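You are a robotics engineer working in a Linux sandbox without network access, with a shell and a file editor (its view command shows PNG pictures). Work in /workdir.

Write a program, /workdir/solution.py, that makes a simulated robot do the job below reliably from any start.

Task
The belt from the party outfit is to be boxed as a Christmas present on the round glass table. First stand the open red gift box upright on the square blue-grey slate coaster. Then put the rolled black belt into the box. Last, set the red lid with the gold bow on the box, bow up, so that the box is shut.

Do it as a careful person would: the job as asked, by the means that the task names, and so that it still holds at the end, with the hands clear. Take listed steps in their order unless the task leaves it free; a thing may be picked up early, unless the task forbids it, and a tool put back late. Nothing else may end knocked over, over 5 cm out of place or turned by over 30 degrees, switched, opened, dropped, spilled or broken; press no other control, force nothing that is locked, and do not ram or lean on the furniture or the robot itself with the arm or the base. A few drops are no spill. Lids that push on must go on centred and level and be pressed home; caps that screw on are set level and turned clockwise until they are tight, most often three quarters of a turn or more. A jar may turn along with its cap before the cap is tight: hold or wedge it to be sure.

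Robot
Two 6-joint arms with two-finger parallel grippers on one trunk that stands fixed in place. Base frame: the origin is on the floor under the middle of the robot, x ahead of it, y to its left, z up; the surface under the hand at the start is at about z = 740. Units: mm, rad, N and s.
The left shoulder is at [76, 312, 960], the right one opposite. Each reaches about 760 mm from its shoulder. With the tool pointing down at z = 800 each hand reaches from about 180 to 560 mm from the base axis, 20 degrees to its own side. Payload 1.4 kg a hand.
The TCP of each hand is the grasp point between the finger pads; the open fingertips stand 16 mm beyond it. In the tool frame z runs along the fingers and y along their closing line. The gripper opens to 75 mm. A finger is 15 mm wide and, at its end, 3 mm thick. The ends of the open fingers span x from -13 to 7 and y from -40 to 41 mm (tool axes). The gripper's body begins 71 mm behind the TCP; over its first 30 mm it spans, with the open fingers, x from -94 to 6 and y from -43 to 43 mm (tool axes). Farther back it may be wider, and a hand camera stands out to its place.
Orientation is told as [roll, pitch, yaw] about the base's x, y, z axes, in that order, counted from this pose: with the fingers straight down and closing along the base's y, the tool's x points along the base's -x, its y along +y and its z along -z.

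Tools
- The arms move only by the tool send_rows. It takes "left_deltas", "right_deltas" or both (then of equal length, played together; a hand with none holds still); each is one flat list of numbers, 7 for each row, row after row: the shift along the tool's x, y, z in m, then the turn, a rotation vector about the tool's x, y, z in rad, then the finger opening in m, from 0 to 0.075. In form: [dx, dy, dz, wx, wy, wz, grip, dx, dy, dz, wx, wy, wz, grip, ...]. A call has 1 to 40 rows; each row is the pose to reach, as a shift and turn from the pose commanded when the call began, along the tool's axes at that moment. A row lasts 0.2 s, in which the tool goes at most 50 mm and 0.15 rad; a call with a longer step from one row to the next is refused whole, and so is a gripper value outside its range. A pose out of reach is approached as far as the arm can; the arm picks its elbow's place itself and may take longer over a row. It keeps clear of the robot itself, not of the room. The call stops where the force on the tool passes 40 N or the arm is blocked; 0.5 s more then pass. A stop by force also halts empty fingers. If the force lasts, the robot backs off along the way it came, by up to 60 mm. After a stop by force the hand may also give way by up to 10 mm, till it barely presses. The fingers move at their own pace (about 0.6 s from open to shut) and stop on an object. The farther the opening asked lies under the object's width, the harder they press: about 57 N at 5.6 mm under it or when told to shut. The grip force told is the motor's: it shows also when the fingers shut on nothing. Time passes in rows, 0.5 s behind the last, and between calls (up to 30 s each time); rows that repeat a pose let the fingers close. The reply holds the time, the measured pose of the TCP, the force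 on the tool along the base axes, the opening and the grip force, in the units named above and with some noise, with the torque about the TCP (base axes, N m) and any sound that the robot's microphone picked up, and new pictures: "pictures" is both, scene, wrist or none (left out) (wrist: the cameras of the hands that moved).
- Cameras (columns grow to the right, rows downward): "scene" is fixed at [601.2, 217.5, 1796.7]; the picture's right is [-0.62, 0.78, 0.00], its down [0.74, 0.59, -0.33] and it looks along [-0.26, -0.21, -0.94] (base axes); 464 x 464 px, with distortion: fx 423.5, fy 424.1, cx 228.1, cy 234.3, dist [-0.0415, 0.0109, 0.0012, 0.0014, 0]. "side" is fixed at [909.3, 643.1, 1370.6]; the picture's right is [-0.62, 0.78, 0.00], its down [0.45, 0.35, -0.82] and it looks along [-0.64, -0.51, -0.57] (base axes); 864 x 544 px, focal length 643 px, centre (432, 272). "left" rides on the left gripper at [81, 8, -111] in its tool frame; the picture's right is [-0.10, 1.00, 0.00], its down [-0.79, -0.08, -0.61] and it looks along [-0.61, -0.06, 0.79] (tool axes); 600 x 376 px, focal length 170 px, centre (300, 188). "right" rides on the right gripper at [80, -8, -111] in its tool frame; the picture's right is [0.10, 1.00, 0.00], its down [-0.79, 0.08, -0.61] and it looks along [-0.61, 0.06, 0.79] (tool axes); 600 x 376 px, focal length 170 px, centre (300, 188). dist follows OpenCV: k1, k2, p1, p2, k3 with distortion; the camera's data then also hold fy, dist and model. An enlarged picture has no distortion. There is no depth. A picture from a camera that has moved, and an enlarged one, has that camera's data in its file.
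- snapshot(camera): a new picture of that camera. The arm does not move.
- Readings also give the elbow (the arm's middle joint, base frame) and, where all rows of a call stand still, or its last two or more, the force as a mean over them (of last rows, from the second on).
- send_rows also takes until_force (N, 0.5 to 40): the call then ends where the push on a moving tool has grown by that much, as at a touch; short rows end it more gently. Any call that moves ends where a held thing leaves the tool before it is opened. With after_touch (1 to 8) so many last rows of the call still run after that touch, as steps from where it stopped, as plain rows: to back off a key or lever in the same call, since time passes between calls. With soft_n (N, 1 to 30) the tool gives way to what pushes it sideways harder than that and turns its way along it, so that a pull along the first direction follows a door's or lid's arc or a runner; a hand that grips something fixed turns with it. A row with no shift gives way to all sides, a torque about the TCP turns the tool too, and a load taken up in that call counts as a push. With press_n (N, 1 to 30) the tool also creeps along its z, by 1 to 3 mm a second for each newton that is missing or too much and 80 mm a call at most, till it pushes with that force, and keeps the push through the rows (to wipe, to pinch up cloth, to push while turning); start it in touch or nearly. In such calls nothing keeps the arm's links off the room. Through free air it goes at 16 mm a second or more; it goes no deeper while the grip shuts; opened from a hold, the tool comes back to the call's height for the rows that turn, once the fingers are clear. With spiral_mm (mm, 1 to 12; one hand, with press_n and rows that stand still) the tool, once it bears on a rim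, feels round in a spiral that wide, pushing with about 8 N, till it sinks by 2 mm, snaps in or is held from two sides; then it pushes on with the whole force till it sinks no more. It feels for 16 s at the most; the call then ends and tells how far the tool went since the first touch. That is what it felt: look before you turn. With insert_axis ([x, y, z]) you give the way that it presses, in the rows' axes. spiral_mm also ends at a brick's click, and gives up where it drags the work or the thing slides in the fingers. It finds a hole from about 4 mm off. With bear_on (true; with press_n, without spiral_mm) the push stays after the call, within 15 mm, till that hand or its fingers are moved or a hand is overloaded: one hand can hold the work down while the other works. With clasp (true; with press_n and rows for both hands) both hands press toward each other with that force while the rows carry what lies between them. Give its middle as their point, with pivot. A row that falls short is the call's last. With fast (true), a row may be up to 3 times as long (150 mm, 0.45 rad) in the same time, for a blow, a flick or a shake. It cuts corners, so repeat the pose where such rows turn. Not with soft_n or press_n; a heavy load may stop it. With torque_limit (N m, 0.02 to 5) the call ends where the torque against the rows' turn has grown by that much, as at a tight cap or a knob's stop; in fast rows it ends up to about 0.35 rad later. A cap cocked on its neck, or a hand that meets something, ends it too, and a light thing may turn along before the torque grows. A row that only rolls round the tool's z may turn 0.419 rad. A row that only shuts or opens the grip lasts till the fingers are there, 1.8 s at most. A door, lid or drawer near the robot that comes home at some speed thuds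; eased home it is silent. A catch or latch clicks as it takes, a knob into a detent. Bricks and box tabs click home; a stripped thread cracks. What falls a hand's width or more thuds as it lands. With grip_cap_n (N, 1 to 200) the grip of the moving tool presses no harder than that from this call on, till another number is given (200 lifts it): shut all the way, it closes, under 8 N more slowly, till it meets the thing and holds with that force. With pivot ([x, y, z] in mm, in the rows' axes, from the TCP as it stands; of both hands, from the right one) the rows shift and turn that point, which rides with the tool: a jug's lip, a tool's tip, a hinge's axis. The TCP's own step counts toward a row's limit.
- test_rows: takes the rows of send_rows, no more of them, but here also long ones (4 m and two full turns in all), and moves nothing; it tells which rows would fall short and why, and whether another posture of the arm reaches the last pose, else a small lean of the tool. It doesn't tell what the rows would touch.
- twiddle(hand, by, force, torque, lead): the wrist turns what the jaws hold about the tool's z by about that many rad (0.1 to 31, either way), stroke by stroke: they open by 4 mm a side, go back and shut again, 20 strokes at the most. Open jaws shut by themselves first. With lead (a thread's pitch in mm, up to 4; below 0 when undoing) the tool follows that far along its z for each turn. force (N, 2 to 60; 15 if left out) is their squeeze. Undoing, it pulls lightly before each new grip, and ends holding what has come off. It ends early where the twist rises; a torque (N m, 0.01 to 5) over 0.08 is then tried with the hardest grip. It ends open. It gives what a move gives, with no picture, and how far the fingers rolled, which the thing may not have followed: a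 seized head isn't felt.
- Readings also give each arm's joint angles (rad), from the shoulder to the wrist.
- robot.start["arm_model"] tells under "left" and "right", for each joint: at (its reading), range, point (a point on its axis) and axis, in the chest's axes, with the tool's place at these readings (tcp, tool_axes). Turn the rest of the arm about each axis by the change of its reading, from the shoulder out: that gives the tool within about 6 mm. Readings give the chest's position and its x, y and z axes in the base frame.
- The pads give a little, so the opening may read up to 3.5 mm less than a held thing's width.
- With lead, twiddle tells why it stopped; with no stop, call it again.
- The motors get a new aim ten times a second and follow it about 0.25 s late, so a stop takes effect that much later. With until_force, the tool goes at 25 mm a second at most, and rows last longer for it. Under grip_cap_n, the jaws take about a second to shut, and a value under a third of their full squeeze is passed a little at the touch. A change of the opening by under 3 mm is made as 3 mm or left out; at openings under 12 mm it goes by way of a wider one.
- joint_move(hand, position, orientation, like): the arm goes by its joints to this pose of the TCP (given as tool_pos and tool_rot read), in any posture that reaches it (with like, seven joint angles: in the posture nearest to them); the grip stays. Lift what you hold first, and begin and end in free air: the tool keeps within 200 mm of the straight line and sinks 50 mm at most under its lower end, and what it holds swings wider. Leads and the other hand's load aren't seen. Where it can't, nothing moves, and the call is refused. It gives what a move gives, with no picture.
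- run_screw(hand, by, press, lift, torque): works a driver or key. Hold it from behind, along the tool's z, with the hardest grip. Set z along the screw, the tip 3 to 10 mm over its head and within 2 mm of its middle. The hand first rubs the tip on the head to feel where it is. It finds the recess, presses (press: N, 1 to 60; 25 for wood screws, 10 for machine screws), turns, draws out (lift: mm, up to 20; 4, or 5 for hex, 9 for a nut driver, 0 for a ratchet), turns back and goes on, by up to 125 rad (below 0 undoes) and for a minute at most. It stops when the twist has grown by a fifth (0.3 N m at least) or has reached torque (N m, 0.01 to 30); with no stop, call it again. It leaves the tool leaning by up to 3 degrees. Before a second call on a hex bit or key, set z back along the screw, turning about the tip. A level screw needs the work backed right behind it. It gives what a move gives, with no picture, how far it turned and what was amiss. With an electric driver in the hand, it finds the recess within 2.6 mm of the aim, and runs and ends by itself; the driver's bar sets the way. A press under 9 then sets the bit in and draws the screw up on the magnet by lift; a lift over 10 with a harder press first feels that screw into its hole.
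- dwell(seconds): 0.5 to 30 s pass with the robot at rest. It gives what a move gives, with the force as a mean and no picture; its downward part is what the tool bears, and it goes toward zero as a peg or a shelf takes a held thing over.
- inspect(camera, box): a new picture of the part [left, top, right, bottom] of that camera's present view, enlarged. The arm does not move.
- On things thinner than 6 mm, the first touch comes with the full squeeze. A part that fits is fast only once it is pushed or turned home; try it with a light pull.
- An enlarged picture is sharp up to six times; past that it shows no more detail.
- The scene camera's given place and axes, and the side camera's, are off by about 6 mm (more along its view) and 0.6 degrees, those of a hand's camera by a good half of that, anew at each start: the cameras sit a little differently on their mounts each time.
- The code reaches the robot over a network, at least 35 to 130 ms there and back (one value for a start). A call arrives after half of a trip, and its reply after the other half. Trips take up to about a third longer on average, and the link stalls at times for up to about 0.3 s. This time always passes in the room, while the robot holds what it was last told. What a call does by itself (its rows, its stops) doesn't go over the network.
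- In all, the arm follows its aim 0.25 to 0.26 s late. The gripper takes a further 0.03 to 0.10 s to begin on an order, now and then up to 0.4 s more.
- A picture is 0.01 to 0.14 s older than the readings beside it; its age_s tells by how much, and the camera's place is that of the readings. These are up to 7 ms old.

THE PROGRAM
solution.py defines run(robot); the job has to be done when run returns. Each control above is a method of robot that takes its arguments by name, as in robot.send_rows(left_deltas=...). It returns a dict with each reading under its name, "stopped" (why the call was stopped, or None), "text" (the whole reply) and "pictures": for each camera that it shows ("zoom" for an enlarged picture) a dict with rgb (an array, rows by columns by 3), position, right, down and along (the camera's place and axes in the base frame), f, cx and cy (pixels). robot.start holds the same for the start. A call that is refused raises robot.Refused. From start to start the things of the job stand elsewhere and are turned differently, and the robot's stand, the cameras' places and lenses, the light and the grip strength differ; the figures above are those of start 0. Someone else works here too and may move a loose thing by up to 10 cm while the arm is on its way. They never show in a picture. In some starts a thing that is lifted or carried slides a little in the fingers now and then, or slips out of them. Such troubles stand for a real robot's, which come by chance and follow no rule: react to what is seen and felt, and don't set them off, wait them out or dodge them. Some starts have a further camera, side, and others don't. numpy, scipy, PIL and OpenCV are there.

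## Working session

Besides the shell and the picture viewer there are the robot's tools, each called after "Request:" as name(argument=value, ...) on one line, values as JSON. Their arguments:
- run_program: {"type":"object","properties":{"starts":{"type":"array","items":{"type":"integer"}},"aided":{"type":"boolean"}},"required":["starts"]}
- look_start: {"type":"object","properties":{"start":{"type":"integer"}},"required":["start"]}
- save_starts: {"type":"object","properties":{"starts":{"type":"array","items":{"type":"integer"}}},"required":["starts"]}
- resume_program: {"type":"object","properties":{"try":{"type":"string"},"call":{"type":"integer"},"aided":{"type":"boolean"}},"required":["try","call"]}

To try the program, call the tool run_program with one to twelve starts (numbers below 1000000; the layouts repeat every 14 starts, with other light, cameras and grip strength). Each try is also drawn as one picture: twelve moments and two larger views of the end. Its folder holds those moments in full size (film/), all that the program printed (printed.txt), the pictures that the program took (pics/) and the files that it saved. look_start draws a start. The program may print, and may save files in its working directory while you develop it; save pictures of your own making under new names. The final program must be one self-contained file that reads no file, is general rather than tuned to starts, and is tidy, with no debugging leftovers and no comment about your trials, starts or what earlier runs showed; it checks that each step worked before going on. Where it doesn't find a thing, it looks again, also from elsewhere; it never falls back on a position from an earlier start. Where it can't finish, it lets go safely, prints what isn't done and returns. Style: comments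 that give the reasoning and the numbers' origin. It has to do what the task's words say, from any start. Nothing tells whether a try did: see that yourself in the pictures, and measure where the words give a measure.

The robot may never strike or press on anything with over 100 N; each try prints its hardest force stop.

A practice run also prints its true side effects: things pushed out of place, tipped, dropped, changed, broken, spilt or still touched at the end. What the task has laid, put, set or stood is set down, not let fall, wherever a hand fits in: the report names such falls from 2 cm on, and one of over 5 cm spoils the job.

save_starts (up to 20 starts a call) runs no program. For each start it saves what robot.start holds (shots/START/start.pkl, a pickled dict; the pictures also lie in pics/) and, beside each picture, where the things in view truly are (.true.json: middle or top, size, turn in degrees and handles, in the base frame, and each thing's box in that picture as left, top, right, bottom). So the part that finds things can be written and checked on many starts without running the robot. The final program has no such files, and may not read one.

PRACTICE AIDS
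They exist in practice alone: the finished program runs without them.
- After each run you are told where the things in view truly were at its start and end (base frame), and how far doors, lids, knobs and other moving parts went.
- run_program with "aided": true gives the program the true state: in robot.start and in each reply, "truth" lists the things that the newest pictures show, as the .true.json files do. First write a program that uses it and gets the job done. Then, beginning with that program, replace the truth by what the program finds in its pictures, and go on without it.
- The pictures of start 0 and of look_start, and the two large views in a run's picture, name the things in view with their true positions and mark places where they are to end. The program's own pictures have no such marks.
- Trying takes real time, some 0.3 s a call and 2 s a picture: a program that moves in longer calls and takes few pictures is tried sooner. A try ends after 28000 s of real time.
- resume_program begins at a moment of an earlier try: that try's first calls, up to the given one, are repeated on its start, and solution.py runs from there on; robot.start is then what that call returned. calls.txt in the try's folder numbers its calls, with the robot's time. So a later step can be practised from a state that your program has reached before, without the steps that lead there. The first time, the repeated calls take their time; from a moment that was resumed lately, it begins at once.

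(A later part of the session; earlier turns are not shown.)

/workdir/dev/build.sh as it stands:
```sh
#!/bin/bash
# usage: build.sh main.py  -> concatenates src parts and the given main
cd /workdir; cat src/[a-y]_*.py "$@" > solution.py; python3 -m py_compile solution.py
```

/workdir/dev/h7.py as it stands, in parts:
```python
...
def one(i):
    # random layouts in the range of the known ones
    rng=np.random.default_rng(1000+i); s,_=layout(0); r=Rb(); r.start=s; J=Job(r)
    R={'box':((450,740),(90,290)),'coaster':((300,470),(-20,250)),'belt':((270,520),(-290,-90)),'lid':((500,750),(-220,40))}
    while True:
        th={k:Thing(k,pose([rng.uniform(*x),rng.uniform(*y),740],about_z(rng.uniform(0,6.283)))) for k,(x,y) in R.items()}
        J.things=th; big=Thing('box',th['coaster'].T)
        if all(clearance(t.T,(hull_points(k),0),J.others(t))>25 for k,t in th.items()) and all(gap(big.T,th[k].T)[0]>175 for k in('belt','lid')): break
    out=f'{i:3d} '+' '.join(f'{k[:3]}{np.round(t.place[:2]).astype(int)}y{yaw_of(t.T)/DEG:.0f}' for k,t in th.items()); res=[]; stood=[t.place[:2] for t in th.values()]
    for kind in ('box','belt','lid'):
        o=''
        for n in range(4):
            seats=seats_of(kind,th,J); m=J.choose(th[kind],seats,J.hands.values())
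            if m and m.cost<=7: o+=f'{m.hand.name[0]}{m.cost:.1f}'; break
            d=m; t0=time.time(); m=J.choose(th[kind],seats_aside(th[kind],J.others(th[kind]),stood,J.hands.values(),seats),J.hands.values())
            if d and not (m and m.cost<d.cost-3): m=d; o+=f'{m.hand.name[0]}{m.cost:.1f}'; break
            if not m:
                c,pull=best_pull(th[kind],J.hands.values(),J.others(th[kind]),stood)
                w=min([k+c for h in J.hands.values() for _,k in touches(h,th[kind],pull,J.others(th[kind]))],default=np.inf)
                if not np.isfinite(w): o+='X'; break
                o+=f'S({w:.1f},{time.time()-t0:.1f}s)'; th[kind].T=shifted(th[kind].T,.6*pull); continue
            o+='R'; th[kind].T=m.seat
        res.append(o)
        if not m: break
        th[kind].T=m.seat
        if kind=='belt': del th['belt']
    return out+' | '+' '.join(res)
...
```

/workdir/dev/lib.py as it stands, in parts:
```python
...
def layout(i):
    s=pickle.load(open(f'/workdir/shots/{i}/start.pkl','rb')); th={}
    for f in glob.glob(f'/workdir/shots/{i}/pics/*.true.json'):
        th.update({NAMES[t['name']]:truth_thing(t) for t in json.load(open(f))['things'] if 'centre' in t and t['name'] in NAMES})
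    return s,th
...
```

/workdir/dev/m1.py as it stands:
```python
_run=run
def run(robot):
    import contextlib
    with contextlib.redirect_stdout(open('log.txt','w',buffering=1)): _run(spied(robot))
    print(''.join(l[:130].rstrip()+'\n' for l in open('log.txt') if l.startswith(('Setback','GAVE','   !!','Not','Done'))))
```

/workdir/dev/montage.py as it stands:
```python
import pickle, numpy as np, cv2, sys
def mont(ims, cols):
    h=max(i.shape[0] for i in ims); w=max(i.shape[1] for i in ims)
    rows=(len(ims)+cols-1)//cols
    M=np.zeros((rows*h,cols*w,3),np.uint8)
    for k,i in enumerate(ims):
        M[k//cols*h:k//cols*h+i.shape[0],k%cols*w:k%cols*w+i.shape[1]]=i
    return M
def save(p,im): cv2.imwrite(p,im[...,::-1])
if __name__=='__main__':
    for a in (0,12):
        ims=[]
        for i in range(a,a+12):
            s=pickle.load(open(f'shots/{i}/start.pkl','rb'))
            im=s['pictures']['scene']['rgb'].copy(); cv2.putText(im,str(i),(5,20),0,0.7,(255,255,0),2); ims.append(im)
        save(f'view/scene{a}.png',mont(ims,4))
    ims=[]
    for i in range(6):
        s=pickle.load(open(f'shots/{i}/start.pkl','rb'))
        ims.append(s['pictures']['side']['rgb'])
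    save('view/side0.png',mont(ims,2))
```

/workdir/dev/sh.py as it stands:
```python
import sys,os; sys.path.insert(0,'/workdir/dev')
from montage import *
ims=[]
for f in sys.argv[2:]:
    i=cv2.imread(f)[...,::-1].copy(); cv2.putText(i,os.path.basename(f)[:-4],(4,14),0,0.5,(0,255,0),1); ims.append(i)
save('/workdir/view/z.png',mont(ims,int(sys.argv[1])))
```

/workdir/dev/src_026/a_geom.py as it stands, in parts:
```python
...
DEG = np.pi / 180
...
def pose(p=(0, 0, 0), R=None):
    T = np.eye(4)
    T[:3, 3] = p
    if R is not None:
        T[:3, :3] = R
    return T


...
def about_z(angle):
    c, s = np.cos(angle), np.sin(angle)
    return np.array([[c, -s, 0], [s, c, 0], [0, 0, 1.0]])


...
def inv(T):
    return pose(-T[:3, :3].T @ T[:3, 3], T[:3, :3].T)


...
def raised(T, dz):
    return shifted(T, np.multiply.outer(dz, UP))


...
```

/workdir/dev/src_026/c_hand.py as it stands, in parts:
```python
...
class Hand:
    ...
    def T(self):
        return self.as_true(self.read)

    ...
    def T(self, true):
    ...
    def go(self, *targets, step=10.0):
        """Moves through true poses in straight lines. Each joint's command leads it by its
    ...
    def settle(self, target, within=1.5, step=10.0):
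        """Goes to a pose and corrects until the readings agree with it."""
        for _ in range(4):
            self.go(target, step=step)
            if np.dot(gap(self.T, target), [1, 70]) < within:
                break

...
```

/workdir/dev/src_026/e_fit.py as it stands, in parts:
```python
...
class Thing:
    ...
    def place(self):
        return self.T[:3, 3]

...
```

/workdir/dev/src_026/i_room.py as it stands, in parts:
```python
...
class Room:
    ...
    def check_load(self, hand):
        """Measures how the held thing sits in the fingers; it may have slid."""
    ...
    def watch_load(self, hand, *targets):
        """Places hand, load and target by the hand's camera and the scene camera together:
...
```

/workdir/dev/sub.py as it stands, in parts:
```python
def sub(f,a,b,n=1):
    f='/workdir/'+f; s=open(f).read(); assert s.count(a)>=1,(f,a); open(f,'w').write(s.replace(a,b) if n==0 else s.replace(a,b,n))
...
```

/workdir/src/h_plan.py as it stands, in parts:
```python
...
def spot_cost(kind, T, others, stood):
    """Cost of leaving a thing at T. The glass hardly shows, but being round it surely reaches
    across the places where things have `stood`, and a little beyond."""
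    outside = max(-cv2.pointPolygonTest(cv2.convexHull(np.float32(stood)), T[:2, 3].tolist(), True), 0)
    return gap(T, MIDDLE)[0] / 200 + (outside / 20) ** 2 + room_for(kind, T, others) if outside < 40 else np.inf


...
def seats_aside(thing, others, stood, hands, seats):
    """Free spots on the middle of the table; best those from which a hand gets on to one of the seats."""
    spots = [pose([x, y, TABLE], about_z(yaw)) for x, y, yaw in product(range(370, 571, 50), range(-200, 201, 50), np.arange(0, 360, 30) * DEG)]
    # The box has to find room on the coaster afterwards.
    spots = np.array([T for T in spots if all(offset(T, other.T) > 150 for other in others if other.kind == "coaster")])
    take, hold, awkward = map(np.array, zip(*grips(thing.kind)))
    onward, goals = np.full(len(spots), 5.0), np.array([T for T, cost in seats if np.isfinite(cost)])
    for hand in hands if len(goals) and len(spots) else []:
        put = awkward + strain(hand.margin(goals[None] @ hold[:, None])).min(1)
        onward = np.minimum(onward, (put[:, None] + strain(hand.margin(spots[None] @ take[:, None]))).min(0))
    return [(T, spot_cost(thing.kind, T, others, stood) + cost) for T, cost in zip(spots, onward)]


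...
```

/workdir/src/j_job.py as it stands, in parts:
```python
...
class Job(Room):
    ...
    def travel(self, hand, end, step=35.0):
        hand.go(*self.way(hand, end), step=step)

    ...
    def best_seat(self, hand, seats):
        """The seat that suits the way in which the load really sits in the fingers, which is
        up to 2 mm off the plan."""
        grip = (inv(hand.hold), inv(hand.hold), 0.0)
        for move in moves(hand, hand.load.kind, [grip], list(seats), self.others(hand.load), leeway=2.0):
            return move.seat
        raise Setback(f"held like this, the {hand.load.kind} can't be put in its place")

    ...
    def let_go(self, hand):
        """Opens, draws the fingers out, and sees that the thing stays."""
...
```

```bash
cd /workdir && python3 - <<'E'
exec(open('dev/sub.py').read())
sub('src/h_plan.py','''    return [(T, spot_cost(thing.kind, T, others, stood) + cost) for T, cost in zip(spots, onward)]
''','''    # Where something has stood before it would help little to put it again.
    stale = [np.exp(-np.sum((T[:2, 3] - stood) ** 2, -1) / 60 ** 2).sum() for T in spots]
    return [(T, spot_cost(thing.kind, T, others, stood) + cost) for T, cost in zip(spots, onward + stale)]
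''')
sub('dev/h7.py',"o+='R'; th[kind].T=m.seat","o+='R'; th[kind].T=m.seat; stood.append(m.seat[:2,3])")
E
sed -e "s/o+='R'; th\[kind\].T=m.seat/o+='R'; print(kind,'direct',d and (d.hand.name,round(d.cost,1)),'relay',m.hand.name,round(m.cost,1),m.seat[:3,3],yaw_of(m.seat)\/DEG); th[kind].T=m.seat/" -e "/^if __name__/,\$d" dev/h7.py > /tmp/h7b.py && echo "print(one(379));print(one(275))" >> /tmp/h7b.py && time python3 /tmp/h7b.py
```

```text
belt direct None relay right 3.4 [ 470. -200.  740.] -59.99999999999999
belt direct None relay right 3.7 [ 420. -100.  740.] -30.00000000000003
belt direct ('left', np.float64(8.9)) relay left 2.8 [520. 150. 740.] 0.0
379 box[611 237]y-27 coa[372 233]y137 bel[ 466 -261]y-113 lid[527 -12]y-75 | l0.3 RRRl3.5 l1.2
belt direct None relay right 2.6 [470.   0. 740.] -90.00000000000001
275 box[658 233]y-179 coa[457 213]y-123 bel[ 515 -255]y168 lid[626  32]y153 | l0.5 Rl3.4 l1.4
real	0m2.056s
user	0m2.145s
sys	0m0.091s
```

```bash
cd /workdir && cat > dev/t2.py <<'E'

# forced mishap: the first time, the lid is left askew on the box
_fitb=Job.fit_on_box; DONE2=[]
def _askew(s,hand,seats):
    if DONE2: return _fitb(s,hand,seats)
    DONE2.append(1)
    v=VARIANT(s)
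    d,a=[((6,0),0),((6,6),6),((25,15),25),((0,-12),0)][v]
    print('   !! FORCE askew',d,a)
    seat=s.best_seat(hand,seats)@pose([*d,0],about_z(a*DEG))
    s.travel(hand,raised(seat,50)@inv(hand.hold),20.0); s.check_load(hand); s.watch_load(hand,s.things['box'])
    hand.settle(raised(seat,36)@inv(hand.hold)); s.watch_load(hand,s.things['box'])
    hand.go(raised(seat,23)@inv(hand.hold),step=4.0)
    s.let_go(hand)
Job.fit_on_box=_askew
def VARIANT(s):
    x=s.robot.start['truth']; import json
    key=[t for t in x if t['name']=='slate coaster'][0]['centre']
    return min(TAB,key=lambda e:np.hypot(e[0]-key[0],e[1]-key[1]))[2]
E
python3 - <<'E'
exec(open('/workdir/dev/lib.py').read())
tab=[]
for v,i in enumerate((31,32,33,34)):
    s,th=layout(i); print(i,{k:np.round(t.place[:2]).tolist() for k,t in th.items()}); tab.append([*np.round(th['coaster'].place[:2]).tolist(),v])
open('/workdir/dev/t2.py','a').write(f'TAB={tab}\n')
E
dev/build.sh dev/spy.py dev/t2.py dev/m1.py
```

```text
31 {'box': [456.0, 216.0], 'coaster': [301.0, -16.0], 'belt': [411.0, -260.0], 'lid': [641.0, -91.0]}
32 {'box': [500.0, 133.0], 'coaster': [339.0, 179.0], 'belt': [322.0, -233.0], 'lid': [554.0, -98.0]}
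33 {'box': [560.0, 175.0], 'coaster': [419.0, 77.0], 'belt': [434.0, -243.0], 'lid': [574.0, -32.0]}
34 {'box': [479.0, 196.0], 'coaster': [354.0, -11.0], 'belt': [277.0, -218.0], 'lid': [567.0, -147.0]}
```

Request:
run_program(starts=[31,32,33,34], aided=true)

```text
start 31: the program ran to its end; ended at 240 s after 177 calls; force stops 0; side effects: none; picture: runs/027_start31/film.png
truly, at the start (base frame, mm): gift box middle [456.0, 216.0, 788.0], turned 112.0 degrees; slate coaster middle [301.0, -16.0, 742.0], turned 33.0 degrees; rolled belt middle [416.0, -244.0, 759.0], turned 72.0 degrees; gift box top [456.0, 216.0, 744.0], turned 112.0 degrees; gift box lid middle [641.0, -91.0, 766.0], turned 110.0 degrees
truly, at the end (base frame, mm): gift box middle [300.0, -15.0, 793.0], turned 50.0 degrees; slate coaster middle [301.0, -16.0, 742.0], turned 33.0 degrees; rolled belt middle [305.0, -12.0, 767.0], turned 2.0 degrees; gift box top [300.0, -15.0, 748.0], turned 50.0 degrees; gift box lid middle [300.0, -15.0, 841.0], turned 50.0 degrees
   !! moved 57 belt [416.0, -244.0, 759.0] [480.0, -288.0, 759.0] yaw 72.0 70.0 tilt 1 [[188.0, 438.0, 988.0], [385.0, -246.0, 828
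Setback: the belt is not where it was.
   !! FORCE askew (6, 0) 0
Done: the belt is in the shut box, which stands on the coaster.

start 32: the program ran to its end; ended at 251 s after 180 calls; force stops 0; side effects: none; picture: runs/027_start32/film.png
truly, at the start (base frame, mm): gift box middle [500.0, 133.0, 788.0], turned -152.0 degrees; slate coaster middle [339.0, 179.0, 742.0], turned 36.0 degrees; rolled belt middle [319.0, -250.0, 759.0], turned -101.0 degrees; gift box top [500.0, 133.0, 744.0], turned -152.0 degrees; gift box lid middle [554.0, -98.0, 766.0], turned 101.0 degrees
truly, at the end (base frame, mm): gift box middle [339.0, 183.0, 793.0], turned 150.0 degrees; slate coaster middle [339.0, 179.0, 742.0], turned 36.0 degrees; rolled belt middle [339.0, 182.0, 767.0], turned 15.0 degrees; gift box top [339.0, 183.0, 748.0], turned 150.0 degrees; gift box lid middle [339.0, 183.0, 841.0], turned -30.0 degrees
   !! FORCE askew (6, 6) 6
Setback: it is not to be made out how the lid lies on the box.
Done: the belt is in the shut box, which stands on the coaster.

start 33: the program ran to its end; ended at 481 s after 646 calls; force stops 0; side effects: none; picture: runs/027_start33/film.png
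truly, at the start (base frame, mm): gift box middle [560.0, 175.0, 788.0], turned 89.0 degrees; slate coaster middle [419.0, 77.0, 742.0], turned -86.0 degrees; rolled belt middle [418.0, -248.0, 759.0], turned -164.0 degrees; gift box top [560.0, 175.0, 744.0], turned 89.0 degrees; gift box lid middle [574.0, -32.0, 766.0], turned 45.0 degrees
truly, at the end (base frame, mm): gift box middle [417.0, 77.0, 793.0], turned 47.0 degrees; slate coaster middle [419.0, 77.0, 742.0], turned -86.0 degrees; rolled belt middle [415.0, 71.0, 767.0], turned -89.0 degrees; gift box top [417.0, 77.0, 748.0], turned 47.0 degrees; gift box lid middle [419.0, 149.0, 850.0], turned 67.0 degrees
   !! FORCE askew (25, 15) 25
   !! moved 122 lid [421.0, 107.0, 868.0] [419.0, 149.0, 850.0] yaw 72.0 67.0 tilt 24 [[180.0, 448.0, 985.0], [412.0, 103.0, 891.0
Setback: the lid is not to be seen.
Setback: the lid is not to be seen.
Setback: the lid is not to be seen.
Setback: the lid is not to be seen.
Setback: the lid is not to be seen.
Setback: the lid is not to be seen.
Setback: the lid is not to be seen.
Setback: the lid is not to be seen.
Setback: the lid is not to be seen.
Setback: the lid is not to be seen.
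Setback: the lid is not to be seen.
Setback: the lid is not to be seen.
Setback: the lid is not to be seen.
Not done: shutting the box with the lid.

start 34: the program ran to its end; ended at 215 s after 170 calls; force stops 0; side effects: none; picture: runs/027_start34/film.png
truly, at the start (base frame, mm): gift box middle [479.0, 196.0, 788.0], turned 126.0 degrees; slate coaster middle [354.0, -11.0, 742.0], turned 106.0 degrees; rolled belt middle [294.0, -220.0, 759.0], turned -7.0 degrees; gift box top [479.0, 196.0, 744.0], turned 126.0 degrees; gift box lid middle [567.0, -147.0, 766.0], turned -173.0 degrees; grey power bank middle [752.0, -506.0, 914.0], turned -94.0 degrees
truly, at the end (base frame, mm): gift box middle [355.0, -9.0, 793.0], turned 45.0 degrees; slate coaster middle [354.0, -11.0, 742.0], turned 106.0 degrees; rolled belt middle [358.0, -10.0, 767.0], turned -5.0 degrees; gift box top [355.0, -9.0, 748.0], turned 45.0 degrees; gift box lid middle [355.0, -9.0, 841.0], turned -135.0 degrees
   !! FORCE askew (0, -12) 0
Done: the belt is in the shut box, which stands on the coaster.
```

```bash
cd /workdir && for s in 31 32 33 34; do echo == $s; grep -n -A60 "FORCE askew" runs/027_start$s/log.txt | grep -v " go " | cut -c1-230 | head -34; done
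```

```text
== 31
138:   !! FORCE askew (6, 0) 0
140-123 check_load d [-0.1  0.2 -0.3] [-0.1 -0.  -0. ] w16.6 | lid:125of132 box:12of68 [301.  -11.3 864.5] y49.6 t0.5 true [304.0, -12.0, 894.0] y51.0 t2 foot 865.0
141-125 watch_load l dE [ 0.8 -2.3 -0. ] 2.6 E [-2.   1.  -0.5] [ 0.1 -3.1 -2.2] | lid:66of77/126of132 box:36of41/47of62 sp [0.6 0.8 0.5 0.8 0.5 0.8]
142-      load [300.6 -15.5 865. ] y50.3 t2.1 true [304.0, -12.0, 894.0] y51.0 t2 foot 865.0 | box [296.4 -17.4 744. ] y-40.4 t0.0 true [300.0, -16.0, 793.0] y50.0 t0 foot 744.0 | rel [  1.9   4.2 121. ] y90.7 t2.1
144-128 watch_load l dE [-0.6  0.9  2.7] 0.6 E [-2.9  1.9  2. ] [-0.4 -3.3 -2.3] | lid:67of69/122of132 box:26of39/45of52 sp [0.6 0.7 0.7 0.7 0.5 0.7]
145-      load [299.7 -12.4 853. ] y49.7 t0.4 true [303.0, -10.0, 879.0] y50.0 t1 foot 852.0 | box [294.5 -19.7 744. ] y-40.4 t0.0 true [300.0, -16.0, 793.0] y50.0 t0 foot 744.0 | rel [ -0.9   9.  109. ] y90.1 t0.5
147-130 grip l to 50.0 w50.6 z890.1
149-132 track True lid [297.7 -14.9 843.9] y50.1 t19.0 true [301.0, -4.0, 865.0] y49.0 t17 foot 812.0 | lid:129of146
152-135 examine lid scene [298.5 -12.6 843. ] y49.9 t17.2 | 0.96 of 111
153-135 find lid [298.5 -12.6 843. ] y49.9 t17.2 true [301.0, -4.0, 865.0] y49.0 t17 foot 812.0
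155-138 sight l dE [-0.3 -1.1  1.8] 3.5 E [-7.1 -1.4 -2.5] [-0.3  0.1 -1.4] | lid:91of96/62of67 box:94of99/94of99 sp [3.9 3.4 1.3 0.6 0.5 1.6]
156-138 look_at_lid rel [-1.2  4.5 96.3] y90.8 t17.2 | lid:91of96/62of67 box:94of99/94of99 true [301.0, -4.0, 865.0] y49.0 t17 foot 812.0
158-139 choose lid right c1.2 pitch 19 m0.82/0.89 skew 0 seat [294.5 -19.7 815.1] y49.6 t0.0
160-142 sight r dE [-3.4 -1.8 -0.2] 0.4 E [ -2.2 -10.1  -5.6] [0.3 1.4 0.5] | lid:144of174/145of174 box:51of52/54of54 sp [1.9 1.4 1.8 0.6 0.7 0.3]
161-142 choose lid right c1.2 pitch 19 m0.82/0.91 skew 0 seat [294.5 -19.7 815.1] y49.6 t0.0
163-145 sight r dE [-1.3  1.1  0.2] 0.3 E [-3.6 -9.  -5.3] [0.3 1.2 0.2] | lid:132of162/134of164 box:46of46/48of48 sp [ 3.2  5.9 11.6  1.1  0.9  0.3]
166-148 grip r to 0.0 w16.6 z890.6
167-149 check_load d [ 0.1  0.5 -0.4] [ 0.7 -0.4  0.4] w16.6 | lid:126of153 box:35of59 [296.4 -15.9 840.8] y50.3 t15.5 true [302.0, -5.0, 866.0] y49.0 t16 foot 813.0
169-151 check_load d [ 0.1  0.  -0.1] [-0.  0.  0.] w16.6 | lid:135of163 box:64of73 [295.7 -17.8 862.2] y50.3 t16.0 true [301.0, -6.0, 886.0] y49.0 t17 foot 833.0
171-153 check_load d [-0.1  0.1  0.1] [-0.1  0.  -0.1] w16.6 | lid:133of162 box:26of50 [293.6 -30.2 878.4] y49.5 t8.8 true [299.0, -29.0, 905.0] y49.0 t8 foot 865.0
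172-155 watch_load r dE [ 2.2  4.1 -2. ] 0.9 E [-2.3 -4.2 -9. ] [-0.4  1.7  0.8] | lid:98of119/137of163 box:148of153/43of51 sp [0.5 0.5 0.7 0.6 0.3 0.3]
173-      load [295.1 -26.2 876.4] y49.7 t8.8 true [299.0, -29.0, 905.0] y49.0 t8 foot 865.0 | box [296.3 -18.  744. ] y-40.5 t0.1 true [300.0, -17.0, 793.0] y50.0 t0 foot 744.0 | rel [  4.3  -7.  132.4] y90.1 t8.8
175-158 watch_load r dE [ 0.7 -0.4  0.2] 0.5 E [-1.6 -4.6 -8.8] [-0.5  1.5  1.2] | lid:94of116/123of152 box:147of152/27of36 sp [0.5 0.6 1.1 0.8 0.4 0.3]
176-      load [298.1 -27.4 867.9] y49.4 t9.3 true [302.0, -31.0, 896.0] y49.0 t9 foot 856.0 | box [296.3 -18.  744. ] y-40.5 t0.1 true [300.0, -17.0, 793.0] y50.0 t0 foot 744.0 | rel [  7.3  -6.  123.9] y89.9 t9.3
178-161 watch_load r dE [ 0.7 -0.8  1.1] 0.8 E [-0.9 -5.4 -7.7] [-0.   1.9  0.7] | lid:93of117/126of154 box:148of153/34of37 sp [0.6 0.6 1.1 0.7 0.4 0.3]
179-      load [299.2 -28.5 868.3] y49.2 t8.5 true [303.0, -32.0, 895.0] y49.0 t8 foot 856.0 | box [296.3 -18.  744. ] y-40.5 t0.1 true [300.0, -17.0, 793.0] y50.0 t0 foot 744.0 | rel [  8.9  -6.  124.4] y89.7 t8.4
185-167 check_load d [ 0.7  0.4 -0.5] [-0.  -0.1  0.2] w16.6 | lid:84of92 box:12of33 [296.2 -14.7 813.3] y49.5 t0.1 true [299.0, -14.0, 841.0] y50.0 t0 foot 815.0
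186-168 grip r to 50.0 w49.9 z862.7
188-170 track True lid [297.1 -16.  814.9] y50.0 t0.6 true [300.0, -15.0, 841.0] y50.0 t0 foot 815.0 | lid:116of130 box:0of18
191-173 examine lid scene [295.7 -15.  819.1] y49.7 t0.7 | 0.88 of 120
192-173 find lid [295.7 -15.  819.1] y49.7 t0.7 true [300.0, -15.0, 841.0] y50.0 t0 foot 815.0
194-176 sight r dE [-1.4 -3.   1.4] 0.4 E [-3.9 -7.5 -4.8] [-0.8  1.   1.4] | lid:81of102/77of101 box:88of94/89of94 sp [4.3 3.2 1.4 0.6 0.7 1.6]
195-176 look_at_lid rel [-0.4 -0.  71.4] y89.7 t0.3 | lid:81of102/77of101 box:88of94/89of94 true [300.0, -15.0, 841.0] y50.0 t0 foot 815.0
197-Done: the belt is in the shut box, which stands on the coaster.
== 32
119:   !! FORCE askew (6, 6) 6
121-109 check_load d [-0.2  0.1  0.1] [ 0.3 -0.2  0.1] w17.2 | lid:94of161 box:2of55 [333.  185.3 866.6] y66.1 t0.4 true [332.0, 188.0, 889.0] y65.0 t0 foot 863.0
122-111 watch_load r dE [-3.3  0.5 -4.6] 0.7 E [ 2.2 -0.5 -6.6] [ 0.9  1.3 -3.5] | lid:51of62/98of162 box:101of101/53of56 sp [0.7 0.9 1.1 0.8 0.5 0.4]
123-      load [329.5 185.3 862. ] y66.1 t0.8 true [332.0, 188.0, 889.0] y65.0 t0 foot 863.0 | box [335.4 177.2 744. ] y-29.9 t0.0 true [338.0, 179.0, 793.0] y150.0 t0 foot 744.0 | rel [ -9.2   4.2 118. ] y96.0 t0.8
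128-117 watch_load r dE [-1.8  1.4 -1.7] 0.7 E [ 0.4  0.8 -8.2] [ 1.   1.8 -3.9] | lid:44of56/93of159 box:94of96/43of48 sp [0.9 1.  1.4 1.1 0.7 0.6]
129-      load [330.6 185.2 849.6] y65.9 t0.9 true [333.0, 188.0, 878.0] y65.0 t0 foot 851.0 | box [335.5 177.1 744. ] y-29.9 t0.1 true [338.0, 179.0, 793.0] y150.0 t0 foot 744.0 | rel [ -8.2   4.7 105.6] y95.9 t1.0
131-119 grip r to 50.0 w49.8 z887.6
133-121 track False lid [332.5 185.3 839.9] y65.9 t0.3 true [324.0, 188.0, 852.0] y59.0 t13 foot 811.0 | lid:27of147
134-121 track False lid [331.  185.4 873.1] y66.1 t0.2 true [324.0, 188.0, 852.0] y59.0 t13 foot 811.0 | lid:0of155 box:0of53
137-124 examine lid scene [326.8 180.9 830.7] y59.2 t12.7 | 0.91 of 153
138-124 find lid [326.8 180.9 830.7] y59.2 t12.7 true [324.0, 188.0, 852.0] y59.0 t13 foot 811.0
140-127 sight l dE [-1.9  0.2  1.1] 0.7 E [-6.5 -1.4 -0.6] [-1.2 -0.5 -2.1] | lid:87of88/80of81 box:91of96/91of96 sp [4.1 3.3 1.2 0.5 0.6 1.6]
141-127 look_at_lid rel [-11.3   0.3  83.1] y88.7 t13.1 | lid:87of88/80of81 box:91of96/91of96 true [324.0, 188.0, 852.0] y59.0 t13 foot 811.0
143-128 choose lid left c1.2 pitch 22 m0.49/0.85 skew 0 seat [335.4 177.1 815.1] y-29.9 t0.1
145-131 sight l dE [-0.3  2.5  1.4] 0.7 E [-3.2 -1.2  1.6] [ 0.9 -0.4 -3. ] | lid:118of136/121of138 box:41of46/44of49 sp [4.9 1.5 3.2 0.5 1.8 0.4]
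146-131 choose lid left c1.2 pitch 23 m0.47/0.85 skew 0 seat [335.4 177.1 815.1] y-29.9 t0.1
148-134 sight l dE [ 0.7  0.4 -0.6] 0.1 E [-2.4 -0.8  1.1] [ 0.8 -0.3 -3. ] | lid:108of135/118of136 box:47of52/47of52 sp [3.5 1.1 2.3 0.4 1.4 0.3]
152-138 grip l to 0.0 w16.8 z878.3
153-139 check_load d [ 1.1 -0.1 -0.2] [-0.1 -0.   0.4] w16.8 | lid:93of126 box:34of58 [325.4 181.4 828.8] y59.1 t12.7 true [325.0, 188.0, 852.0] y59.0 t13 foot 811.0
155-141 check_load d [-0.2  0.   0. ] [-0.1  0.   0.1] w16.8 | lid:99of138 box:59of66 [324.6 182.2 853.3] y59.3 t12.3 true [324.0, 188.0, 877.0] y59.0 t12 foot 836.0
157-144 check_load d [-0.3  0.4 -0.1] [0.  0.4 0. ] w16.8 | lid:134of161 box:2of96 [336.4 169.7 876.1] y-29.5 t9.4 true [343.0, 166.0, 900.0] y-29.0 t10 foot 858.0
158-146 watch_load l dE [ 2.7 -1.4 -2.2] 0.2 E [-2.5 -3.4 -2. ] [-0.4 -0.8 -3. ] | lid:26of32/132of160 box:36of44/96of98 sp [0.6 0.9 0.9 0.4 0.3 0.3]
159-      load [339.1 168.4 873.9] y-29.2 t9.5 true [343.0, 166.0, 900.0] y-29.0 t10 foot 858.0 | box [336.5 176.7 744. ] y-29.7 t0.1 true [339.0, 179.0, 793.0] y150.0 t0 foot 744.0 | rel [  6.4  -5.8 129.9] y0.5 t9.4
162-150 watch_load l dE [ 0.2  0.1 -0.1] 0.1 E [-2.3 -3.3 -2. ] [-0.5 -0.7 -3. ] | lid:27of31/134of161 box:35of42/97of98 sp [0.7 0.9 0.9 0.4 0.3 0.3]
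163-      load [339.2 167.6 867.3] y-29.9 t8.9 true [343.0, 166.0, 893.0] y-30.0 t9 foot 852.0 | box [336.7 176.7 744. ] y-29.7 t0.1 true [339.0, 179.0, 793.0] y150.0 t0 foot 744.0 | rel [  6.6  -6.6 123.3] y-0.1 t8.9
168-156 watch_load l dE [-0.8 -1.5  0.3] 0.4 E [-3.1 -4.9 -1.8] [-0.6 -0.9 -2.7] | lid:30of33/132of160 box:34of56/95of97 sp [0.6 0.8 1.  0.4 0.3 0.3]
169-      load [337.2 166.9 866.6] y-29.8 t9.3 true [341.0, 165.0, 892.0] y-30.0 t9 foot 851.0 | box [336.6 176.7 744. ] y-29.7 t0.1 true [339.0, 179.0, 793.0] y150.0 t0 foot 744.0 | rel [  5.3  -8.1 122.6] y-0.1 t9.2
175-162 check_load d [ 1.3  0.5 -0.6] [ 0.1 -0.5  0.3] w16.8 | lid:88of97 box:9of50 [336.5 179.6 813.5] y-29.5 t0.3 true [339.0, 183.0, 841.0] y-30.0 t0 foot 815.0
176-163 grip l to 50.0 w49.8 z865.5
178-165 track True lid [337.5 180.5 814.2] y-29.8 t0.5 true [339.0, 183.0, 841.0] y-30.0 t0 foot 815.0 | lid:88of98 box:6of45
== 33
124:   !! FORCE askew (25, 15) 25
126-112 check_load d [-0.5  0.2  0.3] [-0.1  0.1 -0.1] w15.2 | lid:139of165 box:0of49 [413.1 101.3 858.7] y71.5 t1.1 true [421.0, 102.0, 883.0] y72.0 t1 foot 855.0
127-114 watch_load r dE [-0.1 -0.1 -2.7] 0.5 E [ -3.2 -13.2 -14.4] [-2.3  3.9  1.1] | lid:36of48/138of166 box:78of78/48of48 sp [0.7 1.  1.4 0.9 0.5 0.3]
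128-      load [412.6 101.2 856. ] y71.6 t1.4 true [421.0, 102.0, 883.0] y72.0 t1 foot 855.0 | box [408.5  76.8 743.9] y-42.9 t0.0 true [417.0, 77.0, 793.0] y47.0 t0 foot 744.0 | rel [-13.7  20.7 112. ] y114.5 t1.4
133-120 watch_load r dE [-1.3  1.5 -1.2] 0.2 E [ -4.3 -11.6 -16.2] [-2.4  4.   1. ] | lid:39of59/140of167 box:77of77/43of43 sp [0.7 1.  1.5 1.  0.5 0.4]
134-      load [416.  108.2 855.3] y72.1 t0.4 true [424.0, 109.0, 883.0] y72.0 t1 foot 856.0 | box [408.5  76.8 743.9] y-42.9 t0.0 true [417.0, 77.0, 793.0] y47.0 t0 foot 744.0 | rel [-16.   28.1 111.3] y115.0 t0.5
136-   !! moved 122 lid [421.0, 107.0, 868.0] [419.0, 149.0, 850.0] yaw 72.0 67.0 tilt 24 [[180.0, 448.0, 985.0], [412.0, 103.0, 891.0]]
137-122 grip r to 50.0 w49.9 z890.4
139-124 track False lid [413.1 105.5 839.2] y72.2 t0.1 true [419.0, 149.0, 850.0] y67.0 t24 foot 788.0 | lid:4of169 box:8of23
140-124 track False lid [412.8 104.2 868.1] y72.2 t0.6 true [419.0, 149.0, 850.0] y67.0 t24 foot 788.0 | lid:3of160 box:19of46
143-127 examine lid scene no [413.1 105.5 839.2] y72.2 t0.1 | lid:26of176 box:117of122
144-128 examine lid scene no [408.5  76.8 828. ] y-42.9 t0.0 | lid:1of120
145-130 examine lid scene no [415.  162.5 740. ] y72.0 t0.0 | lid:38of180 box:30of128
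146-131 examine lid scene no [375. 170. 740.] y78.0 t0.0 | lid:27of181 box:13of106
147-132 examine lid scene no [385. 130. 740.] y156.0 t0.0 | lid:20of180 box:44of139
148-133 examine lid scene no [455.  142.5 740. ] y60.0 t0.0 | lid:10of180 box:52of133
149-134 examine lid scene no [387.5  90.  740. ] y168.0 t0.0 | lid:37of179 box:165of263
150-135 examine lid scene no [422.5 112.5 740. ] y12.0 t0.0 | lid:5of178 box:162of262
151-136 examine lid side no [413.1 105.5 839.2] y72.2 t0.1 | lid:8of134 box:2of123 coa:1of5
152-137 examine lid side no [408.5  76.8 828. ] y-42.9 t0.0 | lid:6of99 box:1of72 coa:0of5
153-139 examine lid side no [437.5 125.  740. ] y90.0 t0.0 | lid:8of189 box:3of179
154-140 examine lid side no [435.  75. 740.] y42.0 t0.0 | lid:10of190 box:2of209
155-141 examine lid side no [395.  117.5 740. ] y36.0 t0.0 | lid:6of189 box:3of246
156-142 examine lid side no [357.5 132.5 740. ] y66.0 t0.0 | lid:35of190 box:3of288 coa:0of5
157-143 examine lid side no [385. 175. 740.] y126.0 t0.0 | lid:17of190 box:2of154
158-144 examine lid side no [315.  95. 740.] y138.0 t0.0 | lid:29of190 box:2of262
160-146 examine lid left no [413.1 105.5 839.2] y72.2 t0.1 | lid:28of148 box:2of57
161-147 examine lid left no [408.5  76.8 828. ] y-42.9 t0.0 | lid:7of138
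162-149 examine lid left no [537.5  32.5 740. ] y18.0 t0.0 | lid:33of82 box:2of102
163-150 examine lid left no [565.   62.5 740. ] y72.0 t0.0 | lid:15of108 box:2of25
164-151 examine lid left no [435.  70. 740.] y120.0 t0.0 | lid:1of166 box:2of166
165-152 examine lid left no [505.   57.5 740. ] y168.0 t0.0 | lid:19of190 box:4of181
166-153 examine lid left no [427.5 112.5 740. ] y72.0 t0.0 | lid:28of128 box:2of164
167-154 examine lid left no [577.5  22.5 740. ] y132.0 t0.0 | lid:3of109 box:5of33
== 34
121:   !! FORCE askew (0, -12) 0
123-109 check_load d [-0.2  0.   0.1] [ 0.1 -0.  -0.2] w15.0 | lid:133of163 box:1of52 [364.7 -18.6 865.7] y44.0 t0.3 true [365.0, -18.0, 891.0] y-136.0 t0 foot 865.0
124-111 watch_load r dE [ 2.7  3.2 -0.7] 0.5 E [-0.5 11.7  4. ] [-0.7 -3.4  1.6] | lid:49of59/134of164 box:69of94/51of51 sp [0.7 0.8 1.2 0.7 0.5 0.3]
125-      load [367.3 -15.8 864.9] y43.9 t0.6 true [365.0, -18.0, 891.0] y-136.0 t0 foot 865.0 | box [357.4  -8.1 744. ] y-45.3 t0.1 true [355.0, -11.0, 793.0] y45.0 t0 foot 744.0 | rel [ 12.2   1.6 120.9] y89.3 t0.6
130-117 watch_load r dE [-1.9  0.5  0.9] 0.4 E [-2.4 12.2  5. ] [-0.6 -3.7  1.4] | lid:45of49/121of136 box:73of91/21of21 sp [0.8 1.  2.3 0.7 0.5 0.4]
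131-      load [365.1 -16.5 851.5] y44.6 t0.4 true [363.0, -20.0, 877.0] y-135.0 t0 foot 851.0 | box [357.4  -8.1 744. ] y-45.2 t0.1 true [355.0, -11.0, 793.0] y45.0 t0 foot 744.0 | rel [ 11.2  -0.5 107.6] y89.8 t0.5
133-119 grip r to 50.0 w50.1 z892.0
135-121 track True lid [360.6 -14.3 828.3] y43.8 t12.0 true [363.0, -20.0, 853.0] y-136.0 t12 foot 812.0 | lid:122of140 box:6of6
138-124 examine lid scene [360.3 -13.8 830.7] y44.1 t12.7 | 0.92 of 148
139-124 find lid [360.3 -13.8 830.7] y44.1 t12.7 true [363.0, -20.0, 853.0] y-136.0 t12 foot 812.0
141-127 sight r dE [ 0.7 -0.   1.4] 0.8 E [0.  9.3 6.2] [ 1.1 -3.9 -0.1] | lid:103of111/90of101 box:62of66/66of66 sp [4.1 4.8 2.9 1.7 0.5 1.7]
142-127 look_at_lid rel [ 6.8 -0.7 83.3] y90.0 t12.6 | lid:103of111/90of101 box:62of66/66of66 true [363.0, -20.0, 853.0] y-136.0 t12 foot 812.0
144-128 choose lid right c1.2 pitch 34 m1.05/1.10 skew 0 seat [357.5  -8.2 815.1] y44.8 t0.1
146-131 sight r dE [ 1.5  0.4 -0.3] 0.6 E [ 0.8 10.6  6.1] [-0.4 -3.5 -0.2] | lid:128of146/127of146 box:7of8/8of8 sp [ 6.2 12.9 13.4  4.1  1.9  4.3]
147-131 choose lid right c1.2 pitch 33 m1.04/1.12 skew 0 seat [357.5  -8.2 815.1] y44.8 t0.1
149-134 sight r dE [-0.8  0.4  0.1] 0.8 E [-0.1 11.   6.4] [-0.3 -3.8 -0.9] | lid:127of146/126of146 box:8of8/9of9 sp [ 5.8 12.8 13.4  4.1  1.8  4.3]
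152-137 grip r to 0.0 w16.5 z876.2
153-138 check_load d [1.8 0.  0.9] [-0.1 -0.4  1.6] w16.5 | lid:117of132 box:8of28 [362.1 -12.8 827.8] y46.6 t11.9 true [362.0, -20.0, 853.0] y-134.0 t12 foot 813.0
155-140 check_load d [-0.1 -0.   0. ] [ 0. -0.  0.] w16.5 | lid:121of140 box:22of25 [361.5 -13.7 849.1] y46.7 t11.9 true [362.0, -21.0, 874.0] y-134.0 t12 foot 833.0
157-142 check_load d [-0.6  0.1  0.2] [-0.2  0.  -0.1] w16.5 | lid:132of161 box:26of51 [357.2 -19.  878.7] y44.9 t8.7 true [355.0, -26.0, 904.0] y-136.0 t9 foot 863.0
158-144 watch_load r dE [-0.2 -0.4 -1.1] 1.4 E [-1.  10.8  6.6] [-0.  -3.2  0.7] | lid:41of55/129of160 box:76of93/41of43 sp [0.6 0.6 1.  0.6 0.4 0.3]
159-      load [356.6 -19.8 877.5] y43.7 t8.3 true [355.0, -26.0, 904.0] y-136.0 t9 foot 863.0 | box [356.7  -8.2 744. ] y-44.7 t0.1 true [354.0, -11.0, 793.0] y45.0 t0 foot 744.0 | rel [  7.8  -8.5 133.5] y88.4 t8.2
163-149 watch_load r dE [-2.   0.9  0.2] 0.6 E [-3.  11.6  7. ] [ 0.4 -3.4  1.1] | lid:26of30/120of147 box:63of65/24of24 sp [1.5 1.  1.4 1.  0.6 0.9]
164-      load [355.7 -16.9 866.8] y44.8 t9.1 true [354.0, -24.0, 893.0] y-135.0 t10 foot 850.0 | box [356.1  -7.8 744. ] y-44.9 t0.2 true [354.0, -11.0, 793.0] y45.0 t0 foot 744.0 | rel [  5.8  -6.8 122.8] y89.7 t9.0
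168-154 watch_load r dE [0.4 0.2 0. ] 0.9 E [-2.5 11.8  6.9] [-0.3 -3.7  0.7] | lid:49of53/121of148 box:62of70/25of25 sp [0.7 0.7 1.3 0.7 0.4 0.4]
169-      load [356.6 -17.1 866.9] y45.9 t9.5 true [355.0, -24.0, 893.0] y-134.0 t10 foot 851.0 | box [356.1  -7.8 744. ] y-44.9 t0.2 true [354.0, -11.0, 793.0] y45.0 t0 foot 744.0 | rel [  6.5  -6.4 122.9] y90.8 t9.4
175-160 check_load d [-0.3  0.1  0.3] [-0.1 -0.1 -0. ] w16.5 | lid:103of116 box:0of27 [357.   -5.6 815. ] y44.9 t0.2 true [355.0, -9.0, 841.0] y-135.0 t0 foot 815.0
176-161 grip r to 50.0 w50.4 z862.3
178-163 track True lid [357.   -6.1 815.9] y44.9 t0.2 true [355.0, -9.0, 841.0] y-135.0 t0 foot 815.0 | lid:115of128 box:0of14
181-166 examine lid scene [356.8  -6.5 819. ] y45.2 t0.5 | 0.94 of 146
```

View /workdir/runs/027_start33/film.png

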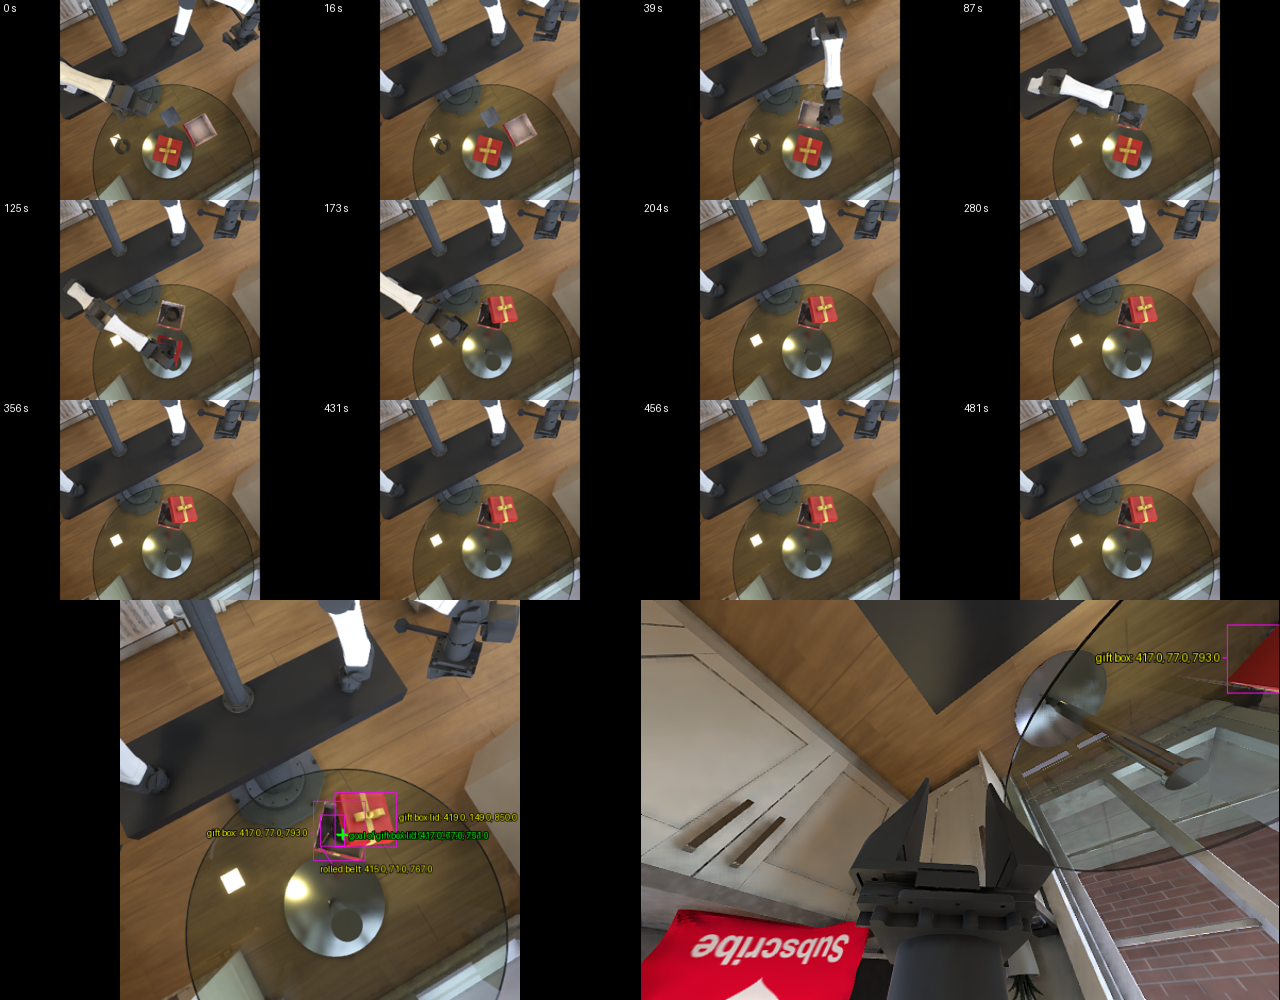

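```bash
cd /workdir && tail -22 runs/027_start32/log.txt | grep -v " go " | cut -c1-230; ls runs/027_start32 | tail -14; ls runs/027_start33/pics | sed -n 55,90p; cat dev/replay.py dev/m2.py dev/rall.sh
```

```text
162 check_load d [ 1.3  0.5 -0.6] [ 0.1 -0.5  0.3] w16.8 | lid:88of97 box:9of50 [336.5 179.6 813.5] y-29.5 t0.3 true [339.0, 183.0, 841.0] y-30.0 t0 foot 815.0
163 grip l to 50.0 w49.8 z865.5
165 track True lid [337.5 180.5 814.2] y-29.8 t0.5 true [339.0, 183.0, 841.0] y-30.0 t0 foot 815.0 | lid:88of98 box:6of45
168 examine lid scene [336.5 181.6 815.1] y-29.1 t0.6 | 0.96 of 112
168 find lid [336.5 181.6 815.1] y-29.1 t0.6 true [339.0, 183.0, 841.0] y-30.0 t0 foot 815.0
171 sight r dE [ 1.1 -6.6  4.9] 1.6 E [ 1.3 -4.7 -3. ] [ 1.3  1.1 -3.1] | lid:48of104/49of104 box:85of93/87of93 sp [4.2 3.4 1.3 0.7 0.6 1.6]
173 sight r dE [-0.3 -0.1 -0.1] 0.1 E [ 1.  -4.7 -3.2] [ 1.4  1.1 -3.1] | lid:48of104/49of104 box:83of93/87of93 sp [4.3 3.4 1.3 0.7 0.6 1.6]
173 look_at_lid SETBACK it is not to be made out how the lid lies on the box | lid:48of104/49of104 box:83of93/87of93
Setback: it is not to be made out how the lid lies on the box.
176 examine lid scene [336.5 181.5 815.2] y-29.1 t0.6 | 0.96 of 112
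176 find lid [336.5 181.5 815.2] y-29.1 t0.6 true [339.0, 183.0, 841.0] y-30.0 t0 foot 815.0
179 sight l dE [ 0.2 -4.1  2.3] 1.1 E [-4.5 -5.7 -0. ] [-1.2 -0.5 -1.8] | lid:81of103/83of105 box:87of93/88of93 sp [4.  3.3 1.2 0.5 0.6 1.6]
179 look_at_lid rel [-0.2  0.9 71.3] y0.4 t0.4 | lid:81of103/83of105 box:87of93/88of93 true [339.0, 183.0, 841.0] y-30.0 t0 foot 815.0
Done: the belt is in the shut box, which stands on the coaster.
o162.jpg
o165.jpg
o168.jpg
o170.jpg
o171.jpg
o172.jpg
o173.jpg
o176.jpg
o178.jpg
o179.jpg
pics
printed.txt
replies.pkl
solution.py
045_zoom.json
045_zoom.png
050_zoom.json
050_zoom.png
051_zoom.json
051_zoom.png
056_left.json
056_left.png
060_zoom.json
060_zoom.png
061_zoom.json
061_zoom.png
062_zoom.json
062_zoom.png
064_right.json
064_right.png
065_zoom.json
065_zoom.png
068_right.json
068_right.png
069_zoom.json
069_zoom.png
074_zoom.json
074_zoom.png
077_zoom.json
077_zoom.png
080_zoom.json
080_zoom.png
081_right.json
081_right.png
082_zoom.json
082_zoom.png
087_zoom.json
087_zoom.png
088_right.json
088_right.png
# replay.py RUN main.py [stop_n] : runs src + spy + main on the recorded replies; overlays go to /tmp/replay
exec(open('/workdir/dev/lib.py').read())
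class Done(BaseException): pass
class Replay:
    class Refused(Exception): pass
    def __init__(s,run,stop=10**9):
        s.dir=glob.glob(f'/workdir/runs/{run}'+('' if run.endswith('/') else '*'))[0]; s.rec=[]; s.stop=stop
        f=open(s.dir+'/replies.pkl','rb')
        try:
            while True: s.rec.append(pickle.load(f))
        except EOFError: pass
        s.files=iter(sorted(f for f in glob.glob(s.dir+'/pics/*.png') if not os.path.basename(f).startswith('000')))
        s.i=0; s.start=s.get(0)
    def get(s,i):
        r=s.rec[i][2]
        for c,p in r['pictures'].items(): p['rgb']=cv2.imread(next(s.files) if i else f"{s.dir}/pics/000_{c}.png")[...,::-1].copy()
        return r
    def __getattr__(s,k):
        def g(**kw):
            MOVE=('send_rows','joint_move')
            if k in MOVE and s.i+1<len(s.rec) and s.rec[s.i+1][0] not in MOVE: return s.moved
            while k not in MOVE and s.i+1<len(s.rec) and s.rec[s.i+1][0] in MOVE:
                s.i+=1; s.moved=s.rec[s.i][2]
                for h in HANDS:
                    h.note(s.moved)
                    if h.load: h.load.T=h.T@h.hold
            s.i+=1
            if s.i<len(s.rec) and s.rec[s.i][0] in MOVE: s.moved=s.rec[s.i][2]; return s.moved
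            if s.i>=len(s.rec) or s.i>s.stop: raise Done()
            if s.rec[s.i][0]!=k: print('DIVERGED at',s.i,k,'recorded',s.rec[s.i][0]); raise Done()
            return s.get(s.i)
        return g
HANDS=[]; _hi=Hand.__init__
def _hinit(s,*a): _hi(s,*a); HANDS.append(s)
Hand.__init__=_hinit
exec(open('/workdir/dev/spy.py').read())
if __name__=='__main__' and sys.argv[0].endswith('replay.py'):
    exec(open(sys.argv[2]).read())
    _d=os.environ.get('RDIR','/tmp/replay'); os.makedirs(_d,exist_ok=True); os.chdir(_d); os.system('rm -f *.jpg')
    try: run(Replay(sys.argv[1],*map(int,sys.argv[3:])))
    except Done: pass
_run=run
def run(robot): _run(spied(robot))
#!/bin/bash
# rall.sh RUN start... : replays, 2 at a time, to /tmp/r<start>.txt
cd /workdir; r=$1; shift
printf '%s\n' "$@" | xargs -P2 -I{} sh -c "OMP_NUM_THREADS=1 RDIR=/tmp/replay_{} python3 dev/replay.py ${r}_start{}/ dev/m2.py > /tmp/r{}.txt 2>&1"
```

```bash
cd /workdir && python3 dev/sh.py 2 runs/027_start32/o170.jpg runs/027_start32/o171.jpg runs/027_start32/o178.jpg runs/027_start32/o179.jpg
```

```text
(no output)
```

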